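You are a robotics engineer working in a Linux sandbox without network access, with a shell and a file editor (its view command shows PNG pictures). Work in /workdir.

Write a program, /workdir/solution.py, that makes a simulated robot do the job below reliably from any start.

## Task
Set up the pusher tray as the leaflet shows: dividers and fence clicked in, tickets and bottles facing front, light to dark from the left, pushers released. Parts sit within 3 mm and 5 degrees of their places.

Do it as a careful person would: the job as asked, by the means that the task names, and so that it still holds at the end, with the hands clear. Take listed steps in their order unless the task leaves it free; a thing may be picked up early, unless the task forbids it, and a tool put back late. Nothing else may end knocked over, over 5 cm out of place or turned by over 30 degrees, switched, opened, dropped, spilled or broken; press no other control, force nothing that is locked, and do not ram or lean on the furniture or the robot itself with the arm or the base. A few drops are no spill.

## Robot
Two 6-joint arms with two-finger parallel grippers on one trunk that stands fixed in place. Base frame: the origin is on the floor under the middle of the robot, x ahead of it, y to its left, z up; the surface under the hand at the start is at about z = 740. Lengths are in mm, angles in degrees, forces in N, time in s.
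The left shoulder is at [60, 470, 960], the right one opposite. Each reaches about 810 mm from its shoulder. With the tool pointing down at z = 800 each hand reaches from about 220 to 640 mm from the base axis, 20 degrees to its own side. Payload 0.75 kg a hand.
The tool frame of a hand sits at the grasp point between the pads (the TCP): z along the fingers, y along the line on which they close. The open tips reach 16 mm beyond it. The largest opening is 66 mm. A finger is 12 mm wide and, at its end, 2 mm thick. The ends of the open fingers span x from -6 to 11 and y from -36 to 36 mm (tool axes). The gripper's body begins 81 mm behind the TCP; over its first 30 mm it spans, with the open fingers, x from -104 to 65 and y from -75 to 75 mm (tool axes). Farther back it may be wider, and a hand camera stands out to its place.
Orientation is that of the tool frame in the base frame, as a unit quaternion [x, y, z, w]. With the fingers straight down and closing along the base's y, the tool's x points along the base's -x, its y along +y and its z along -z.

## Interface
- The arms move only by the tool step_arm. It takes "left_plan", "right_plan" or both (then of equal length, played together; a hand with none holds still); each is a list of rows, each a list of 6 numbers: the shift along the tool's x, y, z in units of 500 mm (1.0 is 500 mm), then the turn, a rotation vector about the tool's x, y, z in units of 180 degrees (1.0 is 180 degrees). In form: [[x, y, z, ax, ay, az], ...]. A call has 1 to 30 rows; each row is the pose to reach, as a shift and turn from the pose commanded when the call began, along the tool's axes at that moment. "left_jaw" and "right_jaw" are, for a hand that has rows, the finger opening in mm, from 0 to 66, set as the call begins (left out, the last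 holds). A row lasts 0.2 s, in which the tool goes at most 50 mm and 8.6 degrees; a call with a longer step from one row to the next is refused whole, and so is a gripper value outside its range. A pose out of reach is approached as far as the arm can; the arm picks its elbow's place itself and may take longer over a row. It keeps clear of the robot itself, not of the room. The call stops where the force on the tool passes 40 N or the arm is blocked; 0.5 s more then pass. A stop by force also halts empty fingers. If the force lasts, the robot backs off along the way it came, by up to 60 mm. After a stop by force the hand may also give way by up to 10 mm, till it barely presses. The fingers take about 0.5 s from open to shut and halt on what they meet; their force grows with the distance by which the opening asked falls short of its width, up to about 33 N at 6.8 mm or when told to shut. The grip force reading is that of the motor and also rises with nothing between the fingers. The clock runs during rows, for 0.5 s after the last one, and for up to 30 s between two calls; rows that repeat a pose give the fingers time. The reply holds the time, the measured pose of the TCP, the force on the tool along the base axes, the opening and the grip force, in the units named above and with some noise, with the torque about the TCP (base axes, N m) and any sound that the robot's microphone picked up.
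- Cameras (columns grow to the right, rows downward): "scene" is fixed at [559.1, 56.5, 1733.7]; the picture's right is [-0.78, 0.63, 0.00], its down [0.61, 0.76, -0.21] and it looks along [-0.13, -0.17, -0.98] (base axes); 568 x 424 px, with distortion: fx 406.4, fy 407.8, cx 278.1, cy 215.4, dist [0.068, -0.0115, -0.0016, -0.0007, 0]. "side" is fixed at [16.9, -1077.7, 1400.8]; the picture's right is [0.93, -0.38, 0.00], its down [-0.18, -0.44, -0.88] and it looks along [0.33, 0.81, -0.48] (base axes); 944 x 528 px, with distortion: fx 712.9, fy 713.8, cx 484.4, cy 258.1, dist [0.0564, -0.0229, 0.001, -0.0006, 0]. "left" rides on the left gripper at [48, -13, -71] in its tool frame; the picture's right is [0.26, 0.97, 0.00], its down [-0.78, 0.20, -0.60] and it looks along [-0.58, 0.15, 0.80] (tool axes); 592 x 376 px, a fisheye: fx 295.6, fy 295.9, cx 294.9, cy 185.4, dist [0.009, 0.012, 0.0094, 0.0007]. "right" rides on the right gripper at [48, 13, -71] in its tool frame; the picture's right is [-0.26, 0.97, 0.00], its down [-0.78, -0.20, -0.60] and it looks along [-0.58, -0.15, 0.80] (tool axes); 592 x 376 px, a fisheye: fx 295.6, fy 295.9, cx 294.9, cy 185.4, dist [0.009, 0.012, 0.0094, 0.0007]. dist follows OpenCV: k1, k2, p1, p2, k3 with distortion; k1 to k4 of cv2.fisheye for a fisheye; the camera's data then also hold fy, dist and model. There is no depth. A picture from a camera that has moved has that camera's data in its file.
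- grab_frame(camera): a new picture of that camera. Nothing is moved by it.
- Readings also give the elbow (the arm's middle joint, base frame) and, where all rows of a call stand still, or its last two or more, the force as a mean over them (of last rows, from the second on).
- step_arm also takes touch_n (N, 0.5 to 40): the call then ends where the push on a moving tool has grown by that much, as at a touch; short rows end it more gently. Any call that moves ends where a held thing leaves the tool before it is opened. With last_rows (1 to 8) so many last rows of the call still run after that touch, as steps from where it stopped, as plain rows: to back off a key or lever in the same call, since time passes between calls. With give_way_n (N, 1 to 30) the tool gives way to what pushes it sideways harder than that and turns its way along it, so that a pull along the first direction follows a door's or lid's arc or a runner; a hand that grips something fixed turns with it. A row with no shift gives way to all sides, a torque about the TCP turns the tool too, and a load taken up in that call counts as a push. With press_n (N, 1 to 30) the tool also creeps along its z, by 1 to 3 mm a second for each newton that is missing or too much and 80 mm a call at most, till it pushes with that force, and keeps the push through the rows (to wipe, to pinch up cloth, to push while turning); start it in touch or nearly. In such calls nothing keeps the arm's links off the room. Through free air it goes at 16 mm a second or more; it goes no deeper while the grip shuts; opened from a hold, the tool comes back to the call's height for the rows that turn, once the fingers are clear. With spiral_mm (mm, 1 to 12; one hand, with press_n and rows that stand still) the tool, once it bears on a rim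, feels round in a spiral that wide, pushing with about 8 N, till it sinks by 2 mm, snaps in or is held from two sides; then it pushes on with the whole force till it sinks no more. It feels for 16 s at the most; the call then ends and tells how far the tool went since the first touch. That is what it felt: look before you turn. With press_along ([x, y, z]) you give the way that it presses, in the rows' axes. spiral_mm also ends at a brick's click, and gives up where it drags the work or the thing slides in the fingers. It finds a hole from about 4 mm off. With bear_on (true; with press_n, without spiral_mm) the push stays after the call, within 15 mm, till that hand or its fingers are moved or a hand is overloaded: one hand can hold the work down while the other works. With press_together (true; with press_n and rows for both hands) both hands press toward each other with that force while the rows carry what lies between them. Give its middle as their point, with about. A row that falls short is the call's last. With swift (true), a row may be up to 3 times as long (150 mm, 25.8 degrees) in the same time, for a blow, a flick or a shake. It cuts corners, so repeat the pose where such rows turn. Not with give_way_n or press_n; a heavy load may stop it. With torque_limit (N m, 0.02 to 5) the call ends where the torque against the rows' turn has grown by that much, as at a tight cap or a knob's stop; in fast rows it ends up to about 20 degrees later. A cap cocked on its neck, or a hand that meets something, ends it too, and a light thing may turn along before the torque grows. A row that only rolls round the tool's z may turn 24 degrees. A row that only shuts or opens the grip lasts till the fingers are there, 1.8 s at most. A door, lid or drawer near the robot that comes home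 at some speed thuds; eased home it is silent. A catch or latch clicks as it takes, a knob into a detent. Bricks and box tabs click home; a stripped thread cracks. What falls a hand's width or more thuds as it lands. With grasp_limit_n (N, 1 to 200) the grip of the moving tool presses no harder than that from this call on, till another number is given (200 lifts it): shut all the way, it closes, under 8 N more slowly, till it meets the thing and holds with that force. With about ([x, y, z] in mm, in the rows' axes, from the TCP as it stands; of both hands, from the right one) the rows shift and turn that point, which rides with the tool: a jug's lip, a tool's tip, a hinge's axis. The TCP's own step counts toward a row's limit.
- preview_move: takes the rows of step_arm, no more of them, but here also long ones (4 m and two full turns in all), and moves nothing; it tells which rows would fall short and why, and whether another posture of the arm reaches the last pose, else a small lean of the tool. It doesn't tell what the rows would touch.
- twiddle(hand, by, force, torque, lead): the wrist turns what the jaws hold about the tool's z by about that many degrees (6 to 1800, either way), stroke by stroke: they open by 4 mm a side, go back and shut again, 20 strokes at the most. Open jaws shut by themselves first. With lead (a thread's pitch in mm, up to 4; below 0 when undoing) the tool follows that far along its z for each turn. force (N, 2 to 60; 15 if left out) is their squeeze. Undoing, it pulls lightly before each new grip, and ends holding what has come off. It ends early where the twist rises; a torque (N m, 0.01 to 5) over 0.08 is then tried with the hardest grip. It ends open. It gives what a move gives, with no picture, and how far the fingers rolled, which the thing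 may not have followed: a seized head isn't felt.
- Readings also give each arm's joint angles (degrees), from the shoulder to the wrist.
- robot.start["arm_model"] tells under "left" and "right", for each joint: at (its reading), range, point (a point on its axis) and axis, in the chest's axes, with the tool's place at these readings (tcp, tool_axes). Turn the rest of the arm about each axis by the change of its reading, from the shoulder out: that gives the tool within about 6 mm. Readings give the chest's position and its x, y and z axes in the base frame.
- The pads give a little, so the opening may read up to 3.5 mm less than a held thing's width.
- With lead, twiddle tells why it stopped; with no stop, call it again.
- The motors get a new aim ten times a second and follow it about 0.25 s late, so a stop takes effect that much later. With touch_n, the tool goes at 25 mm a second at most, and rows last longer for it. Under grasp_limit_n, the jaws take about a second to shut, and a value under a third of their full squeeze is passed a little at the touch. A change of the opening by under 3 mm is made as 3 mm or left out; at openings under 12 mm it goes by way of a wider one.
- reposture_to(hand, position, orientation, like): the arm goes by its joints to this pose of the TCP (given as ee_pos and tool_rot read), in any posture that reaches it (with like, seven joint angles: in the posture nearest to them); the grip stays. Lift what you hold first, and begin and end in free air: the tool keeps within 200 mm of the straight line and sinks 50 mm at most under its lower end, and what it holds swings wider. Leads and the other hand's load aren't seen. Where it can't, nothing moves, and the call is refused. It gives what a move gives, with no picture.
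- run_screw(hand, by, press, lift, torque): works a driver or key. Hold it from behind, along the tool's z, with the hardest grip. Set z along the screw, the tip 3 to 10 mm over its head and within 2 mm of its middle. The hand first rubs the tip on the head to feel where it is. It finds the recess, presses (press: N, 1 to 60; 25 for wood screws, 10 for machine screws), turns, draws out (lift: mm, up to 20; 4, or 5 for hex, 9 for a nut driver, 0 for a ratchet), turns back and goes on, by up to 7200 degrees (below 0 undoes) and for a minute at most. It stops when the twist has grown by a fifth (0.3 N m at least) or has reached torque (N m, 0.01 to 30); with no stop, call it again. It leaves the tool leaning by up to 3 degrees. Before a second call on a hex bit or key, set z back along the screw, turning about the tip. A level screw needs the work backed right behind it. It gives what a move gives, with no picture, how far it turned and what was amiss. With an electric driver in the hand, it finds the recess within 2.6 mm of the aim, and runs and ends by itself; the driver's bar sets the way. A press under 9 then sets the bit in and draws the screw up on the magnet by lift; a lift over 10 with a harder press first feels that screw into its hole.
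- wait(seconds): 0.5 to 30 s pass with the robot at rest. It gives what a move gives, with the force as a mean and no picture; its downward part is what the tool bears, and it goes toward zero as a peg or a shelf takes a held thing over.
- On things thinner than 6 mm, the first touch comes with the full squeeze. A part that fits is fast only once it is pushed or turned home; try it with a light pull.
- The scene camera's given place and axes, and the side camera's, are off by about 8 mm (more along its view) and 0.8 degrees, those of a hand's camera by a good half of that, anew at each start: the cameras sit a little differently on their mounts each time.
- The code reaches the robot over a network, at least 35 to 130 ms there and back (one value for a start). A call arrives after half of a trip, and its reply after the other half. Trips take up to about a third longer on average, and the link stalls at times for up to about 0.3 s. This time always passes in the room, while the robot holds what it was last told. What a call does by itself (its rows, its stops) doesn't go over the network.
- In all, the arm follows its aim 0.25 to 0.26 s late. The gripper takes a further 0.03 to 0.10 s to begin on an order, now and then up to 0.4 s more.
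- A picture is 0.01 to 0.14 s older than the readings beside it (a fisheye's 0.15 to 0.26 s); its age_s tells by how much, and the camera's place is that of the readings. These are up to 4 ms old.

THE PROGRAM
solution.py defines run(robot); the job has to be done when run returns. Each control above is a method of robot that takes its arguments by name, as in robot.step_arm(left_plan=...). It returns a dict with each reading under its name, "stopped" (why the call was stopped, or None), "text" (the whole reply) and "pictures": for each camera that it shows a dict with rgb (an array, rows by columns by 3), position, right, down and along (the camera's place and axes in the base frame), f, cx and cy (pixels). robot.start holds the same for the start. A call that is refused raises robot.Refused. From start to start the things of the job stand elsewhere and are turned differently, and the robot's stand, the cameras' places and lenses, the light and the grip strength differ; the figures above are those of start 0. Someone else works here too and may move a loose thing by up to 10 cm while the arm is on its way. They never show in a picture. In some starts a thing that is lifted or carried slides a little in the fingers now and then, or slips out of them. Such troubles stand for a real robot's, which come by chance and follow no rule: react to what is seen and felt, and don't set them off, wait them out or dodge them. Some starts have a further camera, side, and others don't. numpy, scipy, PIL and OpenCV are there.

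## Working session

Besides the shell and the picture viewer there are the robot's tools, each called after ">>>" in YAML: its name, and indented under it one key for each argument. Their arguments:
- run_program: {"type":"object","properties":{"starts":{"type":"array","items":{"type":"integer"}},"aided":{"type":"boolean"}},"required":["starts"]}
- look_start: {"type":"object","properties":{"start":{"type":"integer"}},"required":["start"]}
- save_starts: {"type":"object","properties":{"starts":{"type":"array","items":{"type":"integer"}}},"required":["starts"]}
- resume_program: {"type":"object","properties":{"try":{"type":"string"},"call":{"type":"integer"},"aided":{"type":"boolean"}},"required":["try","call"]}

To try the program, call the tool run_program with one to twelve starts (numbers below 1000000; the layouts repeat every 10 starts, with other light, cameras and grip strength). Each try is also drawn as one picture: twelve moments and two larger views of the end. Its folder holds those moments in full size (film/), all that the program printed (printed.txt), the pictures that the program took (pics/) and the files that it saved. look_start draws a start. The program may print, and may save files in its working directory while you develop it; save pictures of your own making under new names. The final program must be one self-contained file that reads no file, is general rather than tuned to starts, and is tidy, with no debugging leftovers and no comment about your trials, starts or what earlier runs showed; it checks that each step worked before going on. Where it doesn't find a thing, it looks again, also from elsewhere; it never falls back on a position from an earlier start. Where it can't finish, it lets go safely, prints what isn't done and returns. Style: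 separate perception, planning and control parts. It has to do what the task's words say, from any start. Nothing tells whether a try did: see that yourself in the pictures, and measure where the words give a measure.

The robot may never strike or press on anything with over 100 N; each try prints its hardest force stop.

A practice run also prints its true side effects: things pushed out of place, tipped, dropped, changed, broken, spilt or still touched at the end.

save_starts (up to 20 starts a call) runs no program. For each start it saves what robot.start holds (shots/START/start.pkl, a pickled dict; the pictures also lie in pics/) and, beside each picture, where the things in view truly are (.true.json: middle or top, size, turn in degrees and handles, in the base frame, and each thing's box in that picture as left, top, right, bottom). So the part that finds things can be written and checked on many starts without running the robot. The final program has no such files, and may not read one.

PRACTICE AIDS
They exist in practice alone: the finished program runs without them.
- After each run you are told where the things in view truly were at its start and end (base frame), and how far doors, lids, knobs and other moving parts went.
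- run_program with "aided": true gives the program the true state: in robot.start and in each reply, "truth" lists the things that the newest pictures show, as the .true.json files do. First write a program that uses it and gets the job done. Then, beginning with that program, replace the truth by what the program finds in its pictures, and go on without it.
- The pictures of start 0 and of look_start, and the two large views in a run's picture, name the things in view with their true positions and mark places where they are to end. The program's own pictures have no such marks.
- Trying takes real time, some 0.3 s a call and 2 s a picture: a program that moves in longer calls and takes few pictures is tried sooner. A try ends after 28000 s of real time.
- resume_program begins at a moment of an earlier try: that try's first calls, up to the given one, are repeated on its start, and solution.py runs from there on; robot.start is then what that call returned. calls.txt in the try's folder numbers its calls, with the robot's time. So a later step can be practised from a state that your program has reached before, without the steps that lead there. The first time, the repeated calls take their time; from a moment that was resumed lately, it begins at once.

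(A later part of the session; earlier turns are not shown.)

```bash
cd /workdir && cat src/f_scene.py
```

```text
# ======================================================================================
# Perception: what is known of the table
# ======================================================================================

SHADES = ("ivory", "tan", "cocoa")
COUNTS = {FENCE: 1, BOTTLE: 9, DIVIDER: 4, RACK: 1}
# For a search: the height of a kind over the table, the step between its yaws, and the least support.
SEARCHES = {FENCE: (0.0, 3, 0.3), BOTTLE: (0.0, 12, 0.26), DIVIDER: (0.0, 3, 0.22), RACK: (RACK_FLOOR, 3, 0.24),
            TICKET: (RACK_FLOOR, 10, 0.26)}
# Points of plain colour, each with the normal of its face.
COLOUR_SPOTS = {
    BOTTLE: np.array([[(x, y, BOTTLE_SHOULDER), UP] for x in (-6, 0, 6) for y in (-17, 17)] +
                     [[(side * x, side * y, z), (side * (x > 6), side * (x < 6), 0)] for side in (1, -1)
                      for x, y in ((12.3, 18), (12.3, -18), (-4, 22.1), (4, 22.1)) for z in (10, 23, 36, 50)], float),
    TICKET: np.array([[(x, y, z), (0, y / 1.7, 1)] for x in (-12, -4, 4, 12)
                      for y, z in ((0, 41), (-1.7, 35), (1.7, 35))], float)}
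GREY_SPOTS = np.array([(x, lane + y, TRAY_TOP) for x in range(-55, 56, 10) for lane in LANES for y in (-12, 12)], float)
TABLE_SOLID = (shift(z=TABLE), np.array([-2000.0, -2000.0, -100.0]), np.array([2000.0, 2000.0, 0.0]))
DECK_SOLID = (np.eye(4), np.array([-400.0, -700.0, 700.0]), np.array([175.0, 700.0, 845.0]))    # the arms stand on it
GONE = 0.22     # with a smaller share of its edges found, a thing is not there


class Label:
    """A white label, which a ticket has on its front and a bottle on its back.

    `spots` holds points on the label and plain points over it, `normal` is that of their face,
    and `test` gives from the colours of both a number that is about 1 for a label and -1 for none.
    """

    def __init__(self, spots, normal, test):
        self.spots, self.normal, self.test = np.array(spots, float), np.array(normal, float), test

    def squareness(self, place, eye):
        return unit(carry(inverse(place), eye) - self.spots.mean(axis=(0, 1))) @ self.normal


def warmth(colours):
    red, _, blue = colours.T
    return (red - blue) / (red + blue + 10)


def unrest(colours):
    return colours.std(axis=0).mean() / (colours.mean() + 10) + 0.02


# A ticket's label is paler than the rest. A bottle's front has print all over, and its back only the label's bars.
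LABELS = {
    TICKET: Label([[(x, -1.7, z) for x in np.linspace(-14, 14, 7) for z in heights]
                   for heights in ((18, 20, 22.5, 25), (31.5, 33, 35, 37))], (0, -1, 0),
                  lambda label, plain: (warmth(plain).mean() - warmth(label).mean()) / 0.06 - 1),
    BOTTLE: Label([[(12.3, y, z) for y in np.linspace(-9, 9, 7) for z in np.linspace(low, low + 15, 9)]
                   for low in (13, 35.5)], (1, 0, 0),
                  lambda label, plain: np.log(unrest(label) / unrest(plain) / 2.4) / 0.4)}


def colour_balance(sightings):
    """The gains that make the tray a standard grey in a camera's pictures, each given with the tray's pose."""
    return 75 / np.median(np.concatenate([view.colours(view.pixels(GREY_SPOTS, tray)) / view.balance
                                          for view, tray in sightings]), axis=0)


def upright(place, height):
    return flat_pose(place[0, 3], place[1, 3], height, yaw_of(place))


def near_views(views, point):
    return [view for view in views if norm(view.pose[:3, 3] - point) < 340]


def rim_redness(views, place):
    """How red the pictures are along the top of a rail, were it the fence."""
    rim = carry(place, [(x, 0, FENCE.high[2] - 2) for x in range(-70, 71, 10)])
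    values = [sample(cv2.dilate(view.images["red"], np.ones((5, 5))), view.pixels(rim))[view.shows(view.pixels(rim))]
              for view in views]
    return np.median(np.concatenate(values + [[0]]))


def tilt_of(place):
    return np.degrees(np.arccos(np.clip(place[2, 2], -1, 1)))


def evidence(fit):
    """How strongly the pictures speak for a fitted pose."""
    return (fit.found - 0.45 * (fit.looked_for + 40)) / np.sqrt(fit.looked_for + 40)


class Thing:
    """A part to be put in.

    `slot` is set once it is in its place. A `lost` one is only known to have been at its pose. It is
    `faced` once its front is known, and `mixed` while it may have been taken for another of its kind.
    """

    def __init__(self, shape, place):
        self.shape, self.pose = shape, place
        self.shade = self.colour = self.slot = None
        self.lost, self.faced, self.mixed = False, shape not in LABELS, False
        self.searches = 0       # how often it has been looked for since it was lost
        self.tried = []         # the hands and grasps that have not brought it to its place

    def __str__(self):
        return self.shape.name if self.shade is None else self.shade + " " + self.shape.name

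    middle = property(lambda self: carry(self.pose, self.shape.middle))
    stands = property(lambda self: tilt_of(self.pose) < 45)

    def lose(self):
        self.lost, self.slot, self.searches = True, None, 0
        self.faced, self.mixed = self.shape not in LABELS, self.shape in LABELS


class Scene:
    """The tray and the parts, as last seen.

    `fixtures` are the boxes of the easel and the tickets' rack, and `holder` those of a hand that holds
    a part out to the other. `spots` are places where parts have stood, and `ledges` are the frames and
    half sizes of raised areas on which a part can come to lie.
    """

    def __init__(self, tray):
        self.tray, self.things, self.fixtures, self.holder, self.spots, self.ledges = tray, [], [], [], [], []
        self.parked, self.tray_shape = list(LANES), TRAY

    def known(self, without=None):
        return [thing for thing in self.things if not thing.lost and thing is not without]

    def loose(self, shape=None):
        return [thing for thing in self.known() if thing.slot is None and shape in (None, thing.shape)]

    def lost(self):
        return [thing for thing in self.things if thing.lost]

    def solids(self, without=None):
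        """All boxes that a hand or its load must not meet, but for those of a thing or of a lane's pusher."""
        tray = tray_shape([lane for lane in self.parked if lane != without]) if without in LANES else self.tray_shape
        return [TABLE_SOLID, DECK_SOLID] + tray.solids(self.tray) + self.fixtures + self.holder + [
            box for thing in self.known(without) for box in thing.shape.solids(thing.pose)]

    def screens(self, without):
        """All boxes that can hide a thing. The tray's base doesn't hide the feet of rails in its grooves."""
        tray = self.tray_shape.screens(self.tray)[:None if without.shape in LABELS else -1]
        return [DECK_SOLID] + tray + self.fixtures + self.holder + [
            box for thing in self.known(without) for box in thing.shape.screens(thing.pose)]

    def in_tray(self, thing):
        return (np.abs(carry(inverse(self.tray), thing.middle)[:2]) < TRAY_HALF).all()

    def note_release(self, lane):
        """A lane's pusher is free, and has packed its bottles against the fence."""
        self.parked.remove(lane)
        self.tray_shape = tray_shape(self.parked)
        places = [(thing, inverse(self.tray) @ thing.pose) for thing in self.known() if thing.shape is BOTTLE]
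        row = sorted((each for each in places if abs(each[1][1, 3] - lane) < 20), key=lambda each: each[1][0, 3])
        for (thing, _), x in zip(row, PACKED):
            thing.pose = self.tray @ shift(x, lane, TRAY_TOP)

    # ---------------------------------------------------------------- measuring

    def measure(self, views, thing, spread, reach=8, guess=None, whole=False):
        """Fit a thing's pose; the spread of a lying thing is taken along and about the room's axes."""
        guess = thing.pose if guess is None else guess
        about = None if tilt_of(guess) < 30 else pose(carry(guess, thing.shape.middle))
        shape = thing.shape.whole if whole or tilt_of(guess) > 10 else thing.shape
        return locate(views, shape, guess, spread, self.screens(thing), reach, about)

    def measure_tray(self, views, without=None, guess=None, spread=(1.8, 1.8, 1.2, 0.4, 0.4, 0.5)):
        boxes = [box for thing in self.known(without) for box in thing.shape.screens(thing.pose)]
        return locate(views, self.tray_shape, self.tray if guess is None else guess, spread, boxes)

    def is_gone(self, views, thing):
        """Whether pictures from near by show the place of a thing well, and not the thing."""
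        views = near_views(views, thing.middle)
        fit = self.measure(views, thing, (3, 3, 1.5, 0.5, 0.5, 3), 5)
        if fit.looked_for < (22 if thing.shape is TICKET else 55) or fit.share > GONE:
            return False
        return thing.shape is not BOTTLE or self.warm_share(views, thing, thing.pose) < 0.4

    def pusher_share(self, views, lane):
        """How well the pictures show a lane's pusher drawn back."""
        boxes = [box for thing in self.known() for box in thing.shape.screens(thing.pose)]
        place = self.measure_tray(views).pose @ shift(PUSHER_PARKED, lane, TRAY_TOP)
        return locate(views, PUSHER, place, (1.5, 0.7, 0.7, 0.2, 0.2, 0.2), boxes, 3).share

    def colours(self, view, thing, place, spots):
        """The colours at those spots of a thing that a picture shows."""
        hidden = hidden_by(self.screens(thing) + thing.shape.screens(place), view.pose[:3, 3], carry(place, spots))
        return view.colours(view.pixels(spots[~hidden], place))

    def plain_colours(self, view, thing, place):
        """The colours that a picture shows of a thing's plain faces that are lit from above."""
        spots, normals = COLOUR_SPOTS[thing.shape].transpose(1, 0, 2)
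        return self.colours(view, thing, place, spots[normals @ place[2, :3] > 0.6])

    def warm_share(self, views, thing, place):
        """The share of a thing's plain faces that have the warm colour of one of the shades."""
        warm = [warmth(colour) > 0.04 for view in views for colour in self.plain_colours(view, thing, place)
                if colour.min() < 235]
        return np.mean(warm) if warm else 0.5

    def has_colours(self, views, thing, place):
        """Whether the colours at a place are those of a thing's kind."""
        if thing.shape in (DIVIDER, FENCE):
            return (rim_redness(views, place) > 40) == (thing.shape is FENCE)
        return thing.shape is not BOTTLE or self.warm_share(views, thing, place) > 0.7

    def label_vote(self, view, thing, place):
        """More than zero if a picture shows a label where a pose has it, and less if it shows none there."""
        label = LABELS[thing.shape]
        squareness = label.squareness(place, view.pose[:3, 3])
        colours = [self.colours(view, thing, place, spots) for spots in label.spots]
        if squareness < 0.35 or min(map(len, colours)) < 0.64 * label.spots.shape[1]:
            return 0.0
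        return squareness ** 2 * np.clip(label.test(*colours), -1, 1)

    def read(self, views, thing):
        """The red of a thing's plain colour with its blue as a share of that, and whether it is known the
        right way round; None for what the pictures don't tell."""
        values, vote = [], 0.0
        for view in views:
            fit = self.measure([view], thing, (2, 2, 1, 0.3, 0.3, 1), 3)
            if fit.share > 0.3:
                values += list(self.plain_colours(view, thing, fit.pose))
                vote += self.label_vote(view, thing, fit.pose) - self.label_vote(view, thing, fit.pose @ spin(z=180))
        colour = np.median([(red, blue / (red + 1)) for red, _, blue in values], axis=0) if values else None
        return colour, bool(vote > 0) if vote else None

    # ---------------------------------------------------------------- taking stock

    def search(self, views, shape, centre, half, most):
        """Poses at which things of a kind stand that are not known yet, with their support."""
        height, step, least = SEARCHES[shape]
        places = likely_places(views, shape, shift(*centre, TABLE + height), half, np.arange(-180, 0, step),
                               most + 3, taken=self.solids()[1:])
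        places = [(upright(locate(views, shape, place, (5, 5, 1, 0.5, 0.5, 4), reach=5).pose, TABLE + height), support)
                  for place, support in places if support > least]
        return [each for each in places if self.has_colours(views, Thing(shape, each[0]), each[0])]

    def take_stock(self, sweeps):
        """Find all parts in sets of pictures, each with the middle and half size of what it shows; tells what lacks."""
        views = [view for each, _, _ in sweeps for view in each]
        board, support = likely_places(views, BOARD, shift(620, -50, TABLE), (150, 220), np.arange(-16, 17, 2), 1,
                                       5.0, 3.0, rest=BOARD_LEAN)[0]
        self.things, self.fixtures, lacking = [], BOARD.solids(board) if support > 0.25 else [], []
        for shape, count in COUNTS.items():
            found = [each for views, centre, half in sweeps for each in self.search(views, shape, centre, half, count)]
            kept = []
            for place, _ in sorted(found, key=lambda each: -each[1]):
                if len(kept) < count and all(norm((place - other)[:2, 3]) > 20 for other in kept):
                    kept.append(place)
            lacking += [shape.name] * (count - len(kept))
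            if shape is RACK:
                self.fixtures += [(place, *RACK_BOX) for place in kept]
                self.ledges = [(place @ shift(z=RACK_BOX[1][2]), RACK_BOX[1][:2] + 10) for place in kept]
                shape, kept = TICKET, [place @ shift(x) for place in kept for x in RACK_PLACES]
            self.things += [Thing(shape, place @ spin(z=180 * (shape is BOTTLE and place[0, 0] < 0))) for place in kept]
        for thing in self.things:
            spread = (3, 3, 1, 0.5, 0.5, 8 if thing.shape is BOTTLE else 1.5)
            thing.pose = upright(self.measure(views, thing, spread, 5).pose, thing.pose[2, 3])
        self.spots = [thing.pose[:2, 3] for thing in self.things]
        return lacking

    def sort_shades(self, views):
        """Name the shades: the palest third is ivory, and the brighter half of the rest is tan."""
        for shape in LABELS:
            things = self.loose(shape)
            for thing in things:
                thing.colour, as_known = self.read(views, thing)
                thing.faced = bool(as_known)
            if any(thing.colour is None for thing in things):
                return False
            third = len(things) // 3
            things.sort(key=lambda thing: -thing.colour[0] * thing.colour[1] ** 2)
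            things[third:] = sorted(things[third:], key=lambda thing: -thing.colour[0])
            for rank, thing in enumerate(things):
                thing.shade = SHADES[rank // third]
        return True

    def identify(self, views, thing):
        """Make sure of a thing's front, and of which of the mixed things it is."""
        colour, as_known = self.read(views, thing)
        if as_known is False:
            thing.pose = thing.pose @ spin(z=180)
        if thing.mixed and colour is not None:
            twin = min((other for other in self.things if other.mixed and other.shape is thing.shape),
                       key=lambda other: norm(np.log(other.colour / colour) * (1, 2)))
            thing.shade, thing.colour, twin.shade, twin.colour = twin.shade, twin.colour, thing.shade, thing.colour
        thing.faced, thing.mixed = True, False

    # ---------------------------------------------------------------- after a mishap

    def move_tray(self, place):
        for thing in filter(self.in_tray, self.known()):
            thing.pose = place @ inverse(self.tray) @ thing.pose
        self.tray = place

    def review_tray(self, views):
        """Follow the tray, with what is in it, if it has been moved."""
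        views = near_views(views, self.tray[:3, 3])
        fit = self.measure_tray(views)
        if fit.looked_for > 250 and fit.share < 0.45:
            guess = likely_places(views, self.tray_shape, self.tray, (130, 130), np.arange(-45, 46, 3), 1, 4.0, 3.0)
            other = locate(views, self.tray_shape, guess[0][0], (6, 6, 1, 0.3, 0.3, 3), reach=12)
            fit = other if other.share > fit.share + 0.1 else fit
        if fit.share > 0.4 and np.abs(as_six(inverse(self.tray) @ upright(fit.pose, TABLE))).max() > 3.5:
            self.move_tray(upright(fit.pose, TABLE))

    def review(self, views):
        """Note as lost what the pictures should show and don't. Rails that have clicked in are fast."""
        self.review_tray(views)
        for thing in self.known():
            if (thing.slot is None or thing.shape in LABELS) and self.is_gone(views, thing):
                thing.lose()

    def find_again(self, views, thing, centre, half):
        """Look for a lost thing, standing or lying, on the table, the rack and the tray."""
        shape, step = thing.shape, SEARCHES[thing.shape][1]
        raised = self.ledges + [(self.tray @ shift(z=floor), TRAY_HALF) for floor in (TRAY_TOP, 50.0)]
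        areas = [(shift(*centre, TABLE), half)] + [area for area in raised
                                                   if norm(area[0][:2, 3] - centre) < 140 + norm(half)]
        views = [view.without([(self.tray_shape, self.tray)]) for view in views]
        fits = []
        for (frame, size), rest in itertools.product(areas, shape.rests):
            standing = rest is shape.rests[0] and shape is not TICKET
            for place, support in likely_places(views, shape if standing else shape.whole, frame, size,
                                                np.arange(-180, 0 if standing else 180, step), 2, 4.0, 2.2,
                                                self.solids()[1:] if shape is not TICKET else (), rest):
                if support > 0.1:
                    fits.append(self.measure(views, thing, (5, 5, 4, 8, 8, 6), 12, place, not standing))
        enough = max(1.5 - 0.3 * thing.searches, 0.0)
        thing.searches += 1
        fits = [fit for fit in fits if evidence(fit) > enough and self.has_colours(views, thing, fit.pose)
                and all(norm(carry(fit.pose, shape.middle) - other.middle) > 12 for other in self.known())]
        if fits:
            thing.pose, thing.lost = self.likeliest_twin(views, thing, max(fits, key=evidence).pose), False

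    def likeliest_twin(self, views, thing, place):
        """Of the poses that look like the given one, that in which a thing has least turned its length."""
        places = [place @ twin for twin in thing.shape.twins]
        if thing.shape is TICKET:
            votes = [np.sign(sum(self.label_vote(view, thing, each) for view in views)) for each in places]
            places = [each for each, vote in zip(places, votes) if vote == max(votes)]
        place = max(places, key=lambda each: each[:3, 0] @ thing.pose[:3, 0] + 2 * each[2, 2])
        return upright(place, place[2, 3]) if tilt_of(place) < 5 else place
```

```bash
cd /workdir && cat src/i_job.py
```

```text
# ======================================================================================
# Control: the job
# ======================================================================================

PAD = shift(2.7, 0, 8)      # the middle of the pads, in the tool's frame
# Where a part is aimed at each try, along and across itself.
TRIES = ((0, 0), (0, 0), (-2.5, 0), (2.5, 0), (0, -2), (0, 2), (-6, 0), (0, 0), (6, 0))
MOST_TROUBLES = 14


class Job:
    """Carries out the leaflet's steps, checking each one."""

    def __init__(self, robot):
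        self.robot = robot
        self.hands = [Hand(robot, side) for side in ("left", "right")]
        self.scene = None
        self.out = []       # the hands that are out over the table
        self.stocked = self.inspected = False
        self.troubles = 0

    # ---------------------------------------------------------------- getting ready

    def calibrate_camera(self, hand):
        """Learn the place of a hand's camera from pictures of its fingers."""
        best = 0.0
        for heading in (0, 35, -25):
            hand.settle_in(hand.posture(pointing(450, hand.sign * 330, 1130, hand.sign * heading, 60)))
            shots = []
            for opening in (WIDE, 30.0):
                hand.grip(opening)
                shots.append((hand.look(masked=False), hand.opening))
            mount, share = calibrate_mount(hand.side, shots)
            if share > best:
                hand.mount, best = mount, share
            if best > 0.7:
                break
        hand.move(parking(hand), jaw=WIDE)

    def find_tray(self):
        view = View(self.robot.grab_frame(camera="scene")["pictures"]["scene"])
        guess = likely_places([view], TRAY, shift(400, -50, TABLE), (200, 200), np.arange(-48, 49, 4), 1, 5.0, 1.2)
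        return upright(locate([view], TRAY, guess[0][0], (10, 10, 10, 1, 1, 4), reach=3).pose, TABLE)

    def calibrate(self):
        """Learn the errors of the cameras and arms, and the tray's place, from pictures of the tray."""
        for hand in self.hands:
            self.calibrate_camera(hand)
        sightings, rough = [], self.find_tray()
        tray = rough
        for used, hand in enumerate(self.hands, 1):
            seen, self.out = [], [hand]
            for tool in overview_poses(hand, carry(tray, (0, 0, TRAY_TOP)), 9):
                hand.move(tool)
                view, guess = hand.look(), tray
                if len(seen) < 2:
                    half = 60 + 50 * self.troubles
                    guess = likely_places([view], TRAY, tray, (half, half), np.arange(-half, half + 1, 15) / 5, 1,
                                          4.0, 4.0)[0][0]
                fit = locate([view], TRAY, guess, (15, 15, 15, 4, 4, 4), reach=20)
                if fit.share > 0.75 - 0.1 * min(self.troubles, 2):
                    seen.append((view, fit.pose))
                    sightings.append((hand, hand.angles, inverse(hand.tool) @ fit.pose))
                    links, tray = calibrate_arms(self.hands[:used], sightings, rough)
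                    for each in links:
                        each.links = links[each]
            hand.move(parking(hand))
            if len(seen) < 4:
                raise Trouble("the %s camera does not find the tray" % hand.side)
            hand.balance = colour_balance(seen)
        if not self.troubles and norm((self.find_tray() - rough)[:2, 3]) > 8:
            raise Trouble("the tray has been moved")
        self.scene, self.out = Scene(tray), []

    def scan(self, hand, variant):
        """Pictures of a hand's half of the table."""
        self.use(hand)
        views = []
        for tool in survey_poses(hand, variant):
            self.travel(hand, tool, jaw=WIDE)
            views.append(hand.look())
        return views

    def survey(self):
        """Find all parts and tell their shades."""
        views = {hand: [] for hand in self.hands}
        for variant in range(2 * self.troubles, 2 * self.troubles + 2):
            for hand in self.hands:
                views[hand] += self.scan(hand, variant)
            missing = self.scene.take_stock([(views[hand], *HALVES[hand.side]) for hand in self.hands])
            if not missing and self.scene.sort_shades(sum(views.values(), [])):
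                self.stocked = True
                return
        raise Trouble("not all parts were made out: " + (", ".join(missing) or "their shades"))

    # ---------------------------------------------------------------- moving about

    def use(self, *hands):
        """Make way for the given hands."""
        for other in self.out:
            if other not in hands:
                self.travel(other, parking(other))
        self.out = list(hands)

    def travel(self, hand, end, jaw=None, room=14.0):
        route = plan_route(hand, hand.tool, end, extent(hand, jaw), self.scene.solids(hand.load), room)
        for goal in route:
            hand.move(goal, pace=22.0 if hand.load else 35.0, jaw=jaw if goal is end else None)

    def step_back(self, hand, tool):
        """Look with open fingers at what lies under a pose of the tool."""
        self.travel(hand, standoff(hand, tool, gripper_points(WIDE), self.scene.solids()), jaw=WIDE)
        return hand.look()

    def overview(self, point, count=5):
        """Pictures of a point from several sides."""
        for hand in sorted(self.hands, key=lambda each: norm(each.links.shoulder - point)):
            views = []
            for tool in overview_poses(hand, point, count):
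                self.use(hand)
                self.travel(hand, tool, jaw=WIDE)
                views.append(hand.look())
            if views:
                break
        return views

    # ---------------------------------------------------------------- picking

    def identify(self, thing):
        """Have a square look at a thing's front or back."""
        hand, tool = plan_reading(self.hands, self.scene, thing) or (None, None)
        views = []
        if hand:
            self.use(hand)
            self.travel(hand, tool, jaw=WIDE)
            views = [hand.look()]
            self.measure(views, thing, 12)
        self.scene.identify(views, thing)

    def measure(self, views, thing, reach):
        """Bring the pose of a loose thing up to date."""
        size = reach / 3
        fit = self.scene.measure(views, thing, (size, size, 1.5, 0.5, 0.5, size * (2 if thing.shape is BOTTLE else 0.8)),
                                 reach)
        if fit.share < 0.35:
            thing.lose()
            raise Trouble("the %s is not where it was" % thing)
        thing.pose = fit.pose

    def pick(self, transfer):
        """Take hold of a thing and lift it."""
        hand, thing, grasp = transfer.hand, transfer.thing, transfer.grasp
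        self.use(hand)
        views = [self.step_back(hand, thing.pose @ grasp.tool)]
        self.measure(views, thing, 12)
        for other in self.scene.loose():
            if other is not thing and norm(other.middle - thing.middle) < 170 and self.scene.is_gone(views, other):
                other.lose()
                raise Trouble("the %s is not where it was" % other)
        hand.grip(min(grasp.jaw + 18, WIDE), 1)
        self.travel(hand, shift(z=34) @ thing.pose @ grasp.tool, room=1.0)
        self.measure(views + [hand.look()], thing, 5)
        hand.move(shift(z=22) @ thing.pose @ grasp.tool, pace=6.0, jaw=max(grasp.jaw, 16.0))
        hand.move(thing.pose @ grasp.tool, pace=6.0, within=2.0)
        if grasp.by_edges:
            hand.move(shift(z=-8) @ thing.pose @ grasp.tool, pace=2.5, free=False)
        thing.tried.append((hand, grasp.tool))
        self.close_on(transfer, thing.pose)
        hand.move(shift(z=25) @ hand.tool, pace=7.0)

    def close_on(self, transfer, refuge):
        """Shut the fingers on a thing, which can be set down at the given pose if need be."""
        hand, thing, grasp = transfer.hand, transfer.thing, transfer.grasp
        held = grasp.squared(inverse(thing.pose) @ hand.tool)
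        hand.grip(0.0, 8 if grasp.by_edges else 5, grasp_limit_n=10.0 if grasp.by_edges else 200.0)
        if hand.opening < (grasp.jaw - 22 if grasp.by_edges else EMPTY):
            raise Trouble("the %s hand has missed the %s" % (hand.side, thing))
        hand.load, hand.grasp, hand.refuge = thing, held, (refuge, grasp.jaw)

    def hand_over(self, transfer):
        """Hold a thing out to the other hand, which takes it by its top."""
        scene, giver, thing, onward = self.scene, transfer.hand, transfer.thing, transfer.onward
        taker, views = onward.hand, []
        self.travel(giver, scene.tray @ transfer.place @ giver.grasp)
        thing.pose, scene.holder = giver.tool @ inverse(giver.grasp), gripper_solids(giver.tool, giver.opening)
        self.use(taker, giver)
        for back, jaw, reach in ((75, WIDE, 16), (32, 34.0, 8)):
            self.travel(taker, within_reach(taker, thing.pose @ onward.grasp.tool @ shift(z=-back)), jaw, 1.0)
            views.append(taker.look())
            fit = scene.measure(views, thing, (3, 3, 3, 2, 2, 2), reach)
            thing.pose = fit.pose if fit.share > 0.45 else thing.pose
        taker.move(thing.pose @ onward.grasp.tool, pace=5.0, jaw=24.0, within=2.0)
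        self.close_on(onward, scene.tray @ onward.place)
        giver.load = None
        giver.grip(transfer.grasp.jaw)
        giver.move(giver.tool @ shift(z=-50), pace=7.0)
        scene.holder = gripper_solids(taker.tool, taker.opening)
        self.use(taker)
        scene.holder = []

    def look_at_load(self, hand):
        """Measure how a bottle or a ticket sits in the fingers; gives the picture, with the load masked."""
        view, thing, best = hand.look(), hand.load, None
        for size, reach in ((1, 8), (3, 20)) if thing.shape in LABELS else ():
            if best is None or best.share < 0.7:
                spread = (2 * size, 0.4, 2 * size, 0.4, 1.5 * size ** 1.5, 2.0 * size if thing.shape is BOTTLE else 0.4)
                fit = locate([view], thing.shape, hand.tool @ inverse(hand.grasp), spread, (), reach, hand.tool @ PAD)
                best = fit if best is None or fit.share > best.share + 0.1 else best
        if best and best.share > 0.6:
            hand.grasp = inverse(best.pose) @ hand.tool
        thing.pose = hand.tool @ inverse(hand.grasp)
        view.hide(thing.shape.screens(thing.pose))
        return view

    # ---------------------------------------------------------------- placing

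    def sight_tray(self, views, load=None):
        """The tray's pose as a hand finds it from where it is."""
        for chosen in (views, views[-1:]):
            fit = self.scene.measure_tray(chosen, load)
            if fit.share > 0.55:
                return fit.pose
        if fit.share < 0.3 and fit.looked_for > 120:
            raise Trouble("the tray is not where it was")
        return self.scene.tray

    def put(self, transfer, for_good):
        """Carry the held thing to its slot, lower it in and let go."""
        hand, thing, slot, place = transfer.hand, transfer.thing, transfer.slot, transfer.place
        tray = self.scene.tray
        if thing.shape is BOTTLE:
            self.travel(hand, within_reach(hand, tray @ slot.hover(30) @ place @ hand.grasp))
        else:
            self.travel(hand, standoff(hand, tray @ slot.hover() @ place @ hand.grasp, extent(hand),
                                       self.scene.solids(thing), 30.0))
        views = [self.look_at_load(hand)]
        tray = self.sight_tray(views, thing)
        if thing.shape is not BOTTLE:
            self.travel(hand, within_reach(hand, tray @ slot.hover(20) @ place @ hand.grasp))
        highest = 0.0
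        for along, across in TRIES:
            aim = place @ (shift(0, along) if thing.shape is BOTTLE else shift(along, across))
            hand.move(tray @ slot.hover(11) @ aim @ hand.grasp, pace=5.0)
            views.append(self.look_at_load(hand))
            tray = self.sight_tray(views[-2:], thing)
            excess = self.lower(hand, slot, tray, aim @ hand.grasp)
            # A part that has slid down in the fingers stops too high; it is in if it sinks lower than at other tries.
            if self.click_in(hand) if for_good and slot.clicks else excess < np.clip(highest - 3, slot.play, 14):
                break
            highest = max(highest, excess)
            hand.move(at_height(hand.tool, (tray @ slot.hover(16) @ place @ hand.grasp)[2, 3]), pace=5.0)
        else:
            raise Trouble("the %s does not go in" % thing)
        hand.refuge, thing.tried = (self.scene.tray @ place, transfer.grasp.jaw), []
        thing.slot = slot if for_good else None
        self.check_placed(self.let_go(hand), thing)

    def lower(self, hand, slot, tray, tool):
        """Lower the held thing toward a pose of the tool in the tray; tells by how much it stops too high."""
        goal, inside = tray @ tool, tray @ slot.hover(-8) @ tool
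        hand.heard = ""
        hand.move(tray @ slot.hover(4) @ tool, pace=3.0)
        if not slot.clicks:
            hand.move(inside, pace=2.5, free=False)
        if slot.clicks or hand.tool[2, 3] < inside[2, 3] + 3.8:
            if slot.behind:
                hand.move(tray @ shift(slot.behind, 0, 5) @ tool, pace=6.0)
                hand.move(tray @ shift(0, 0, 4) @ tool, pace=4.0, free=False)
            hand.move(shift(z=0.8) @ goal, pace=2.2, free=False)
        hand.press(3.0 if slot.clicks else 1.5)
        return hand.tool[2, 3] - goal[2, 3]

    def click_in(self, hand):
        """Press harder and harder on a rail; tells whether it was heard to snap in."""
        for force in (8.0, 14.0, 20.0, 25.0):
            if "snap" not in hand.heard:
                hand.press(force)
        return "snap" in hand.heard

    def set_down(self, hand):
        """Set the held thing down at its refuge and let go."""
        thing, place = hand.load, hand.refuge[0]
        if norm((hand.tool - place @ hand.grasp)[:3, 3]) > 6:
            self.travel(hand, shift(z=28) @ place @ hand.grasp)
            self.look_at_load(hand)
            hand.move(shift(z=18) @ place @ hand.grasp, pace=5.0, within=1.5)
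            hand.move(shift(z=0.5) @ place @ hand.grasp, pace=2.5, free=False)
            hand.press(1.5)
        self.measure([self.let_go(hand)], thing, 12)

    def let_go(self, hand):
        """Open the fingers on a thing that has reached its refuge, and draw back; gives a picture of it."""
        hand.press(0.0, hold=1)
        thing, hand.load, tool = hand.load, None, hand.tool
        thing.pose, jaw = hand.refuge
        hand.grip(jaw)
        hand.move(shift(z=34) @ hand.tool, pace=7.0)
        return self.step_back(hand, tool)

    def check_placed(self, view, thing):
        """See that a thing sits in the tray where it is known to be; if it doesn't, it counts as loose."""
        tray, place = self.sight_tray([view]), inverse(self.scene.tray) @ thing.pose
        if thing.slot and thing.shape not in LABELS:
            return
        spread = {TICKET: (3, 1.5, 3, 1, 5, 1), BOTTLE: (3, 2, 1, 1, 1, 3)}.get(thing.shape, (3, 1, 1, 0.5, 0.5, 0.5))
        fit = self.scene.measure([view], thing, spread, guess=tray @ place)
        if fit.share < 0.3 and fit.looked_for > 20:
            thing.lose()
            raise Trouble("the %s is not where it was put" % thing)
        if thing.shape is TICKET and (abs(fit.x[4]) > 6 or fit.x[2] > 3):
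            thing.pose, thing.slot = self.scene.tray @ inverse(tray) @ fit.pose, None
            raise Trouble("the %s sits askew" % thing)

    def advance(self):
        """Make the next move toward filling the tray."""
        wanted = open_slots(self.scene)[0].shape
        for thing in self.scene.loose(wanted):
            if thing.stands and thing.mixed:
                return self.identify(thing)
        transfer, goal = choose_transfer(self.hands, self.scene)
        if goal and not transfer.thing.faced:
            return self.identify(transfer.thing)
        while transfer:
            self.pick(transfer)
            if transfer.onward:
                self.hand_over(transfer)
                transfer = transfer.onward
            if transfer.slot is None:
                transfer.hand.refuge = (self.scene.tray @ transfer.place, transfer.grasp.jaw)
                return self.set_down(transfer.hand)
            self.put(transfer, transfer.slot is goal)
            transfer = goal not in (None, transfer.slot) and plan_transfer(self.hands, self.scene, transfer.thing, goal)

    def release(self, lane):
        """Draw a pusher off its catch, lead it up to the bottles and let it go."""
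        hand, lean, first, x, last = plan_release(self.hands, self.scene, lane)
        self.use(hand)
        grasp = pusher_grasp(PUSHER_PARKED, lane, first, lean)
        tray = self.sight_tray([self.step_back(hand, self.scene.tray @ grasp)])
        hand.grip(pusher_jaw(lean) + 4, 1)
        self.travel(hand, within_reach(hand, shift(z=62) @ tray @ grasp))
        hand.move(shift(z=20) @ tray @ grasp, pace=10.0)
        hand.move(tray @ grasp, pace=5.0)
        hand.grip(0.0, 6, grasp_limit_n=15.0)
        if 24 < hand.opening < 40:
            held = shift(*(hand.tool - tray @ grasp)[:3, 3])
            hand.move(*(held @ tray @ pusher_grasp(*values, lean) for values in
                        np.linspace((PUSHER_PARKED, lane, first), (x, lane, last), 4)[1:]), pace=5.0, free=False)
        hand.grip(pusher_jaw(lean))
        hand.move(within_reach(hand, tray @ shift(8, 0, 20) @ inverse(tray) @ hand.tool), pace=5.0)
        hand.move(within_reach(hand, shift(z=45) @ hand.tool), pace=10.0)
        if self.scene.pusher_share([self.step_back(hand, tray @ grasp)], lane) > 0.6:
            raise Trouble("a pusher is still drawn back")
        self.scene.note_release(lane)

    def inspect(self):
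        """Look over the finished tray."""
        self.scene.review(self.overview(carry(self.scene.tray, (-30, 0, TRAY_TOP)), 4))
        self.inspected = not self.scene.lost()

    # ---------------------------------------------------------------- after a mishap

    def free_hand(self, hand):
        """Put down what a hand still holds, and lift the hand clear; gives the place where it was."""
        thing = hand.load
        if thing and hand.opening > EMPTY:
            try:
                if hand.tool[2, 3] < (hand.refuge[0] @ hand.grasp)[2, 3] - 6:
                    hand.move(shift(z=20) @ hand.tool, pace=5.0)
                self.set_down(hand)
            except Trouble:
                pass
        if hand.load:
            thing.pose, hand.load = hand.tool @ inverse(hand.grasp), None
            thing.lose()
        place = hand.tool[:3, 3]
        if place[2] < OVER_ALL or len(self.out) > 1:
            hand.grip(min(hand.opening + 8, WIDE))
            hand.move(within_reach(hand, hand.tool @ shift(z=-40) if place[2] > OVER_ALL else shift(z=30) @ hand.tool),
                      pace=8.0)
            hand.move(within_reach(hand, at_height(hand.tool, max(OVER_ALL, hand.tool[2, 3]))), pace=15.0)
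        hand.move(parking(hand), jaw=WIDE)
        hand.settle_in(hand.posture(parking(hand)))
        return place

    def look_again(self, place):
        """Look over the surroundings of a place, and search for all that is lost: near by, then everywhere."""
        scene = self.scene
        views = self.overview(np.r_[place[:2], TABLE + 20])
        scene.review(views)
        for thing in scene.lost():
            if norm(thing.middle[:2] - place[:2]) > 80:
                views = views[-5:] + self.overview(np.r_[thing.middle[:2], TABLE + 20])
            scene.find_again(views, thing, thing.middle[:2], (140, 140))
        for hand in self.hands:
            if scene.lost():
                views = self.scan(hand, self.troubles)
                scene.review(views)
                for thing in scene.lost():
                    scene.find_again(views, thing, *HALVES[hand.side])
        if scene.lost():
            raise Trouble("the %s cannot be found" % scene.lost()[0])

    def free_hands(self):
        """Bring both hands back empty, first the one that holds nothing; gives the place where one of them was."""
        place = None
        if self.scene:
            self.scene.holder = []
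        for hand in sorted(self.out, key=lambda each: bool(each.load)):
            place = self.free_hand(hand)
            self.out.remove(hand)
        return place

    def recover(self):
        place = self.free_hands()
        if self.stocked:
            lost = self.scene.lost()
            self.look_again(lost[0].middle if lost else self.scene.tray[:3, 3] if place is None else place)

    # ---------------------------------------------------------------- the whole

    def step(self):
        """Do the next thing that is to be done; tells whether there was one."""
        if self.scene is None:
            self.calibrate()
        elif not self.stocked:
            self.survey()
        elif self.scene.lost():
            self.look_again(self.scene.lost()[0].middle)
        elif open_slots(self.scene):
            self.advance()
        elif self.scene.parked:
            self.release(self.scene.parked[0])
        elif not self.inspected:
            self.inspect()
        else:
            self.use()
            return False
        return True

    def carry_out(self):
        trouble = None
        while self.troubles <= MOST_TROUBLES:
            try:
                if trouble:
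                    self.recover()
                    trouble = None
                if not self.step():
                    return
            except (Trouble, self.robot.Refused) as error:
                print("Trouble:", error)
                trouble, self.troubles = error, self.troubles + 1
        self.give_up()

    def give_up(self):
        try:
            self.free_hands()
        except (Trouble, self.robot.Refused) as error:
            print("The hand is not clear:", error)
        things, parked = (self.scene.things, self.scene.parked) if self.scene else ([], LANES)
        undone = [slot.name for slot in SLOTS if all(thing.slot is not slot for thing in things)]
        print("Not done:", ", ".join(undone + ["release of %d pushers" % len(parked)] * bool(parked)) or "last check")


def run(robot):
    Job(robot).carry_out()
```

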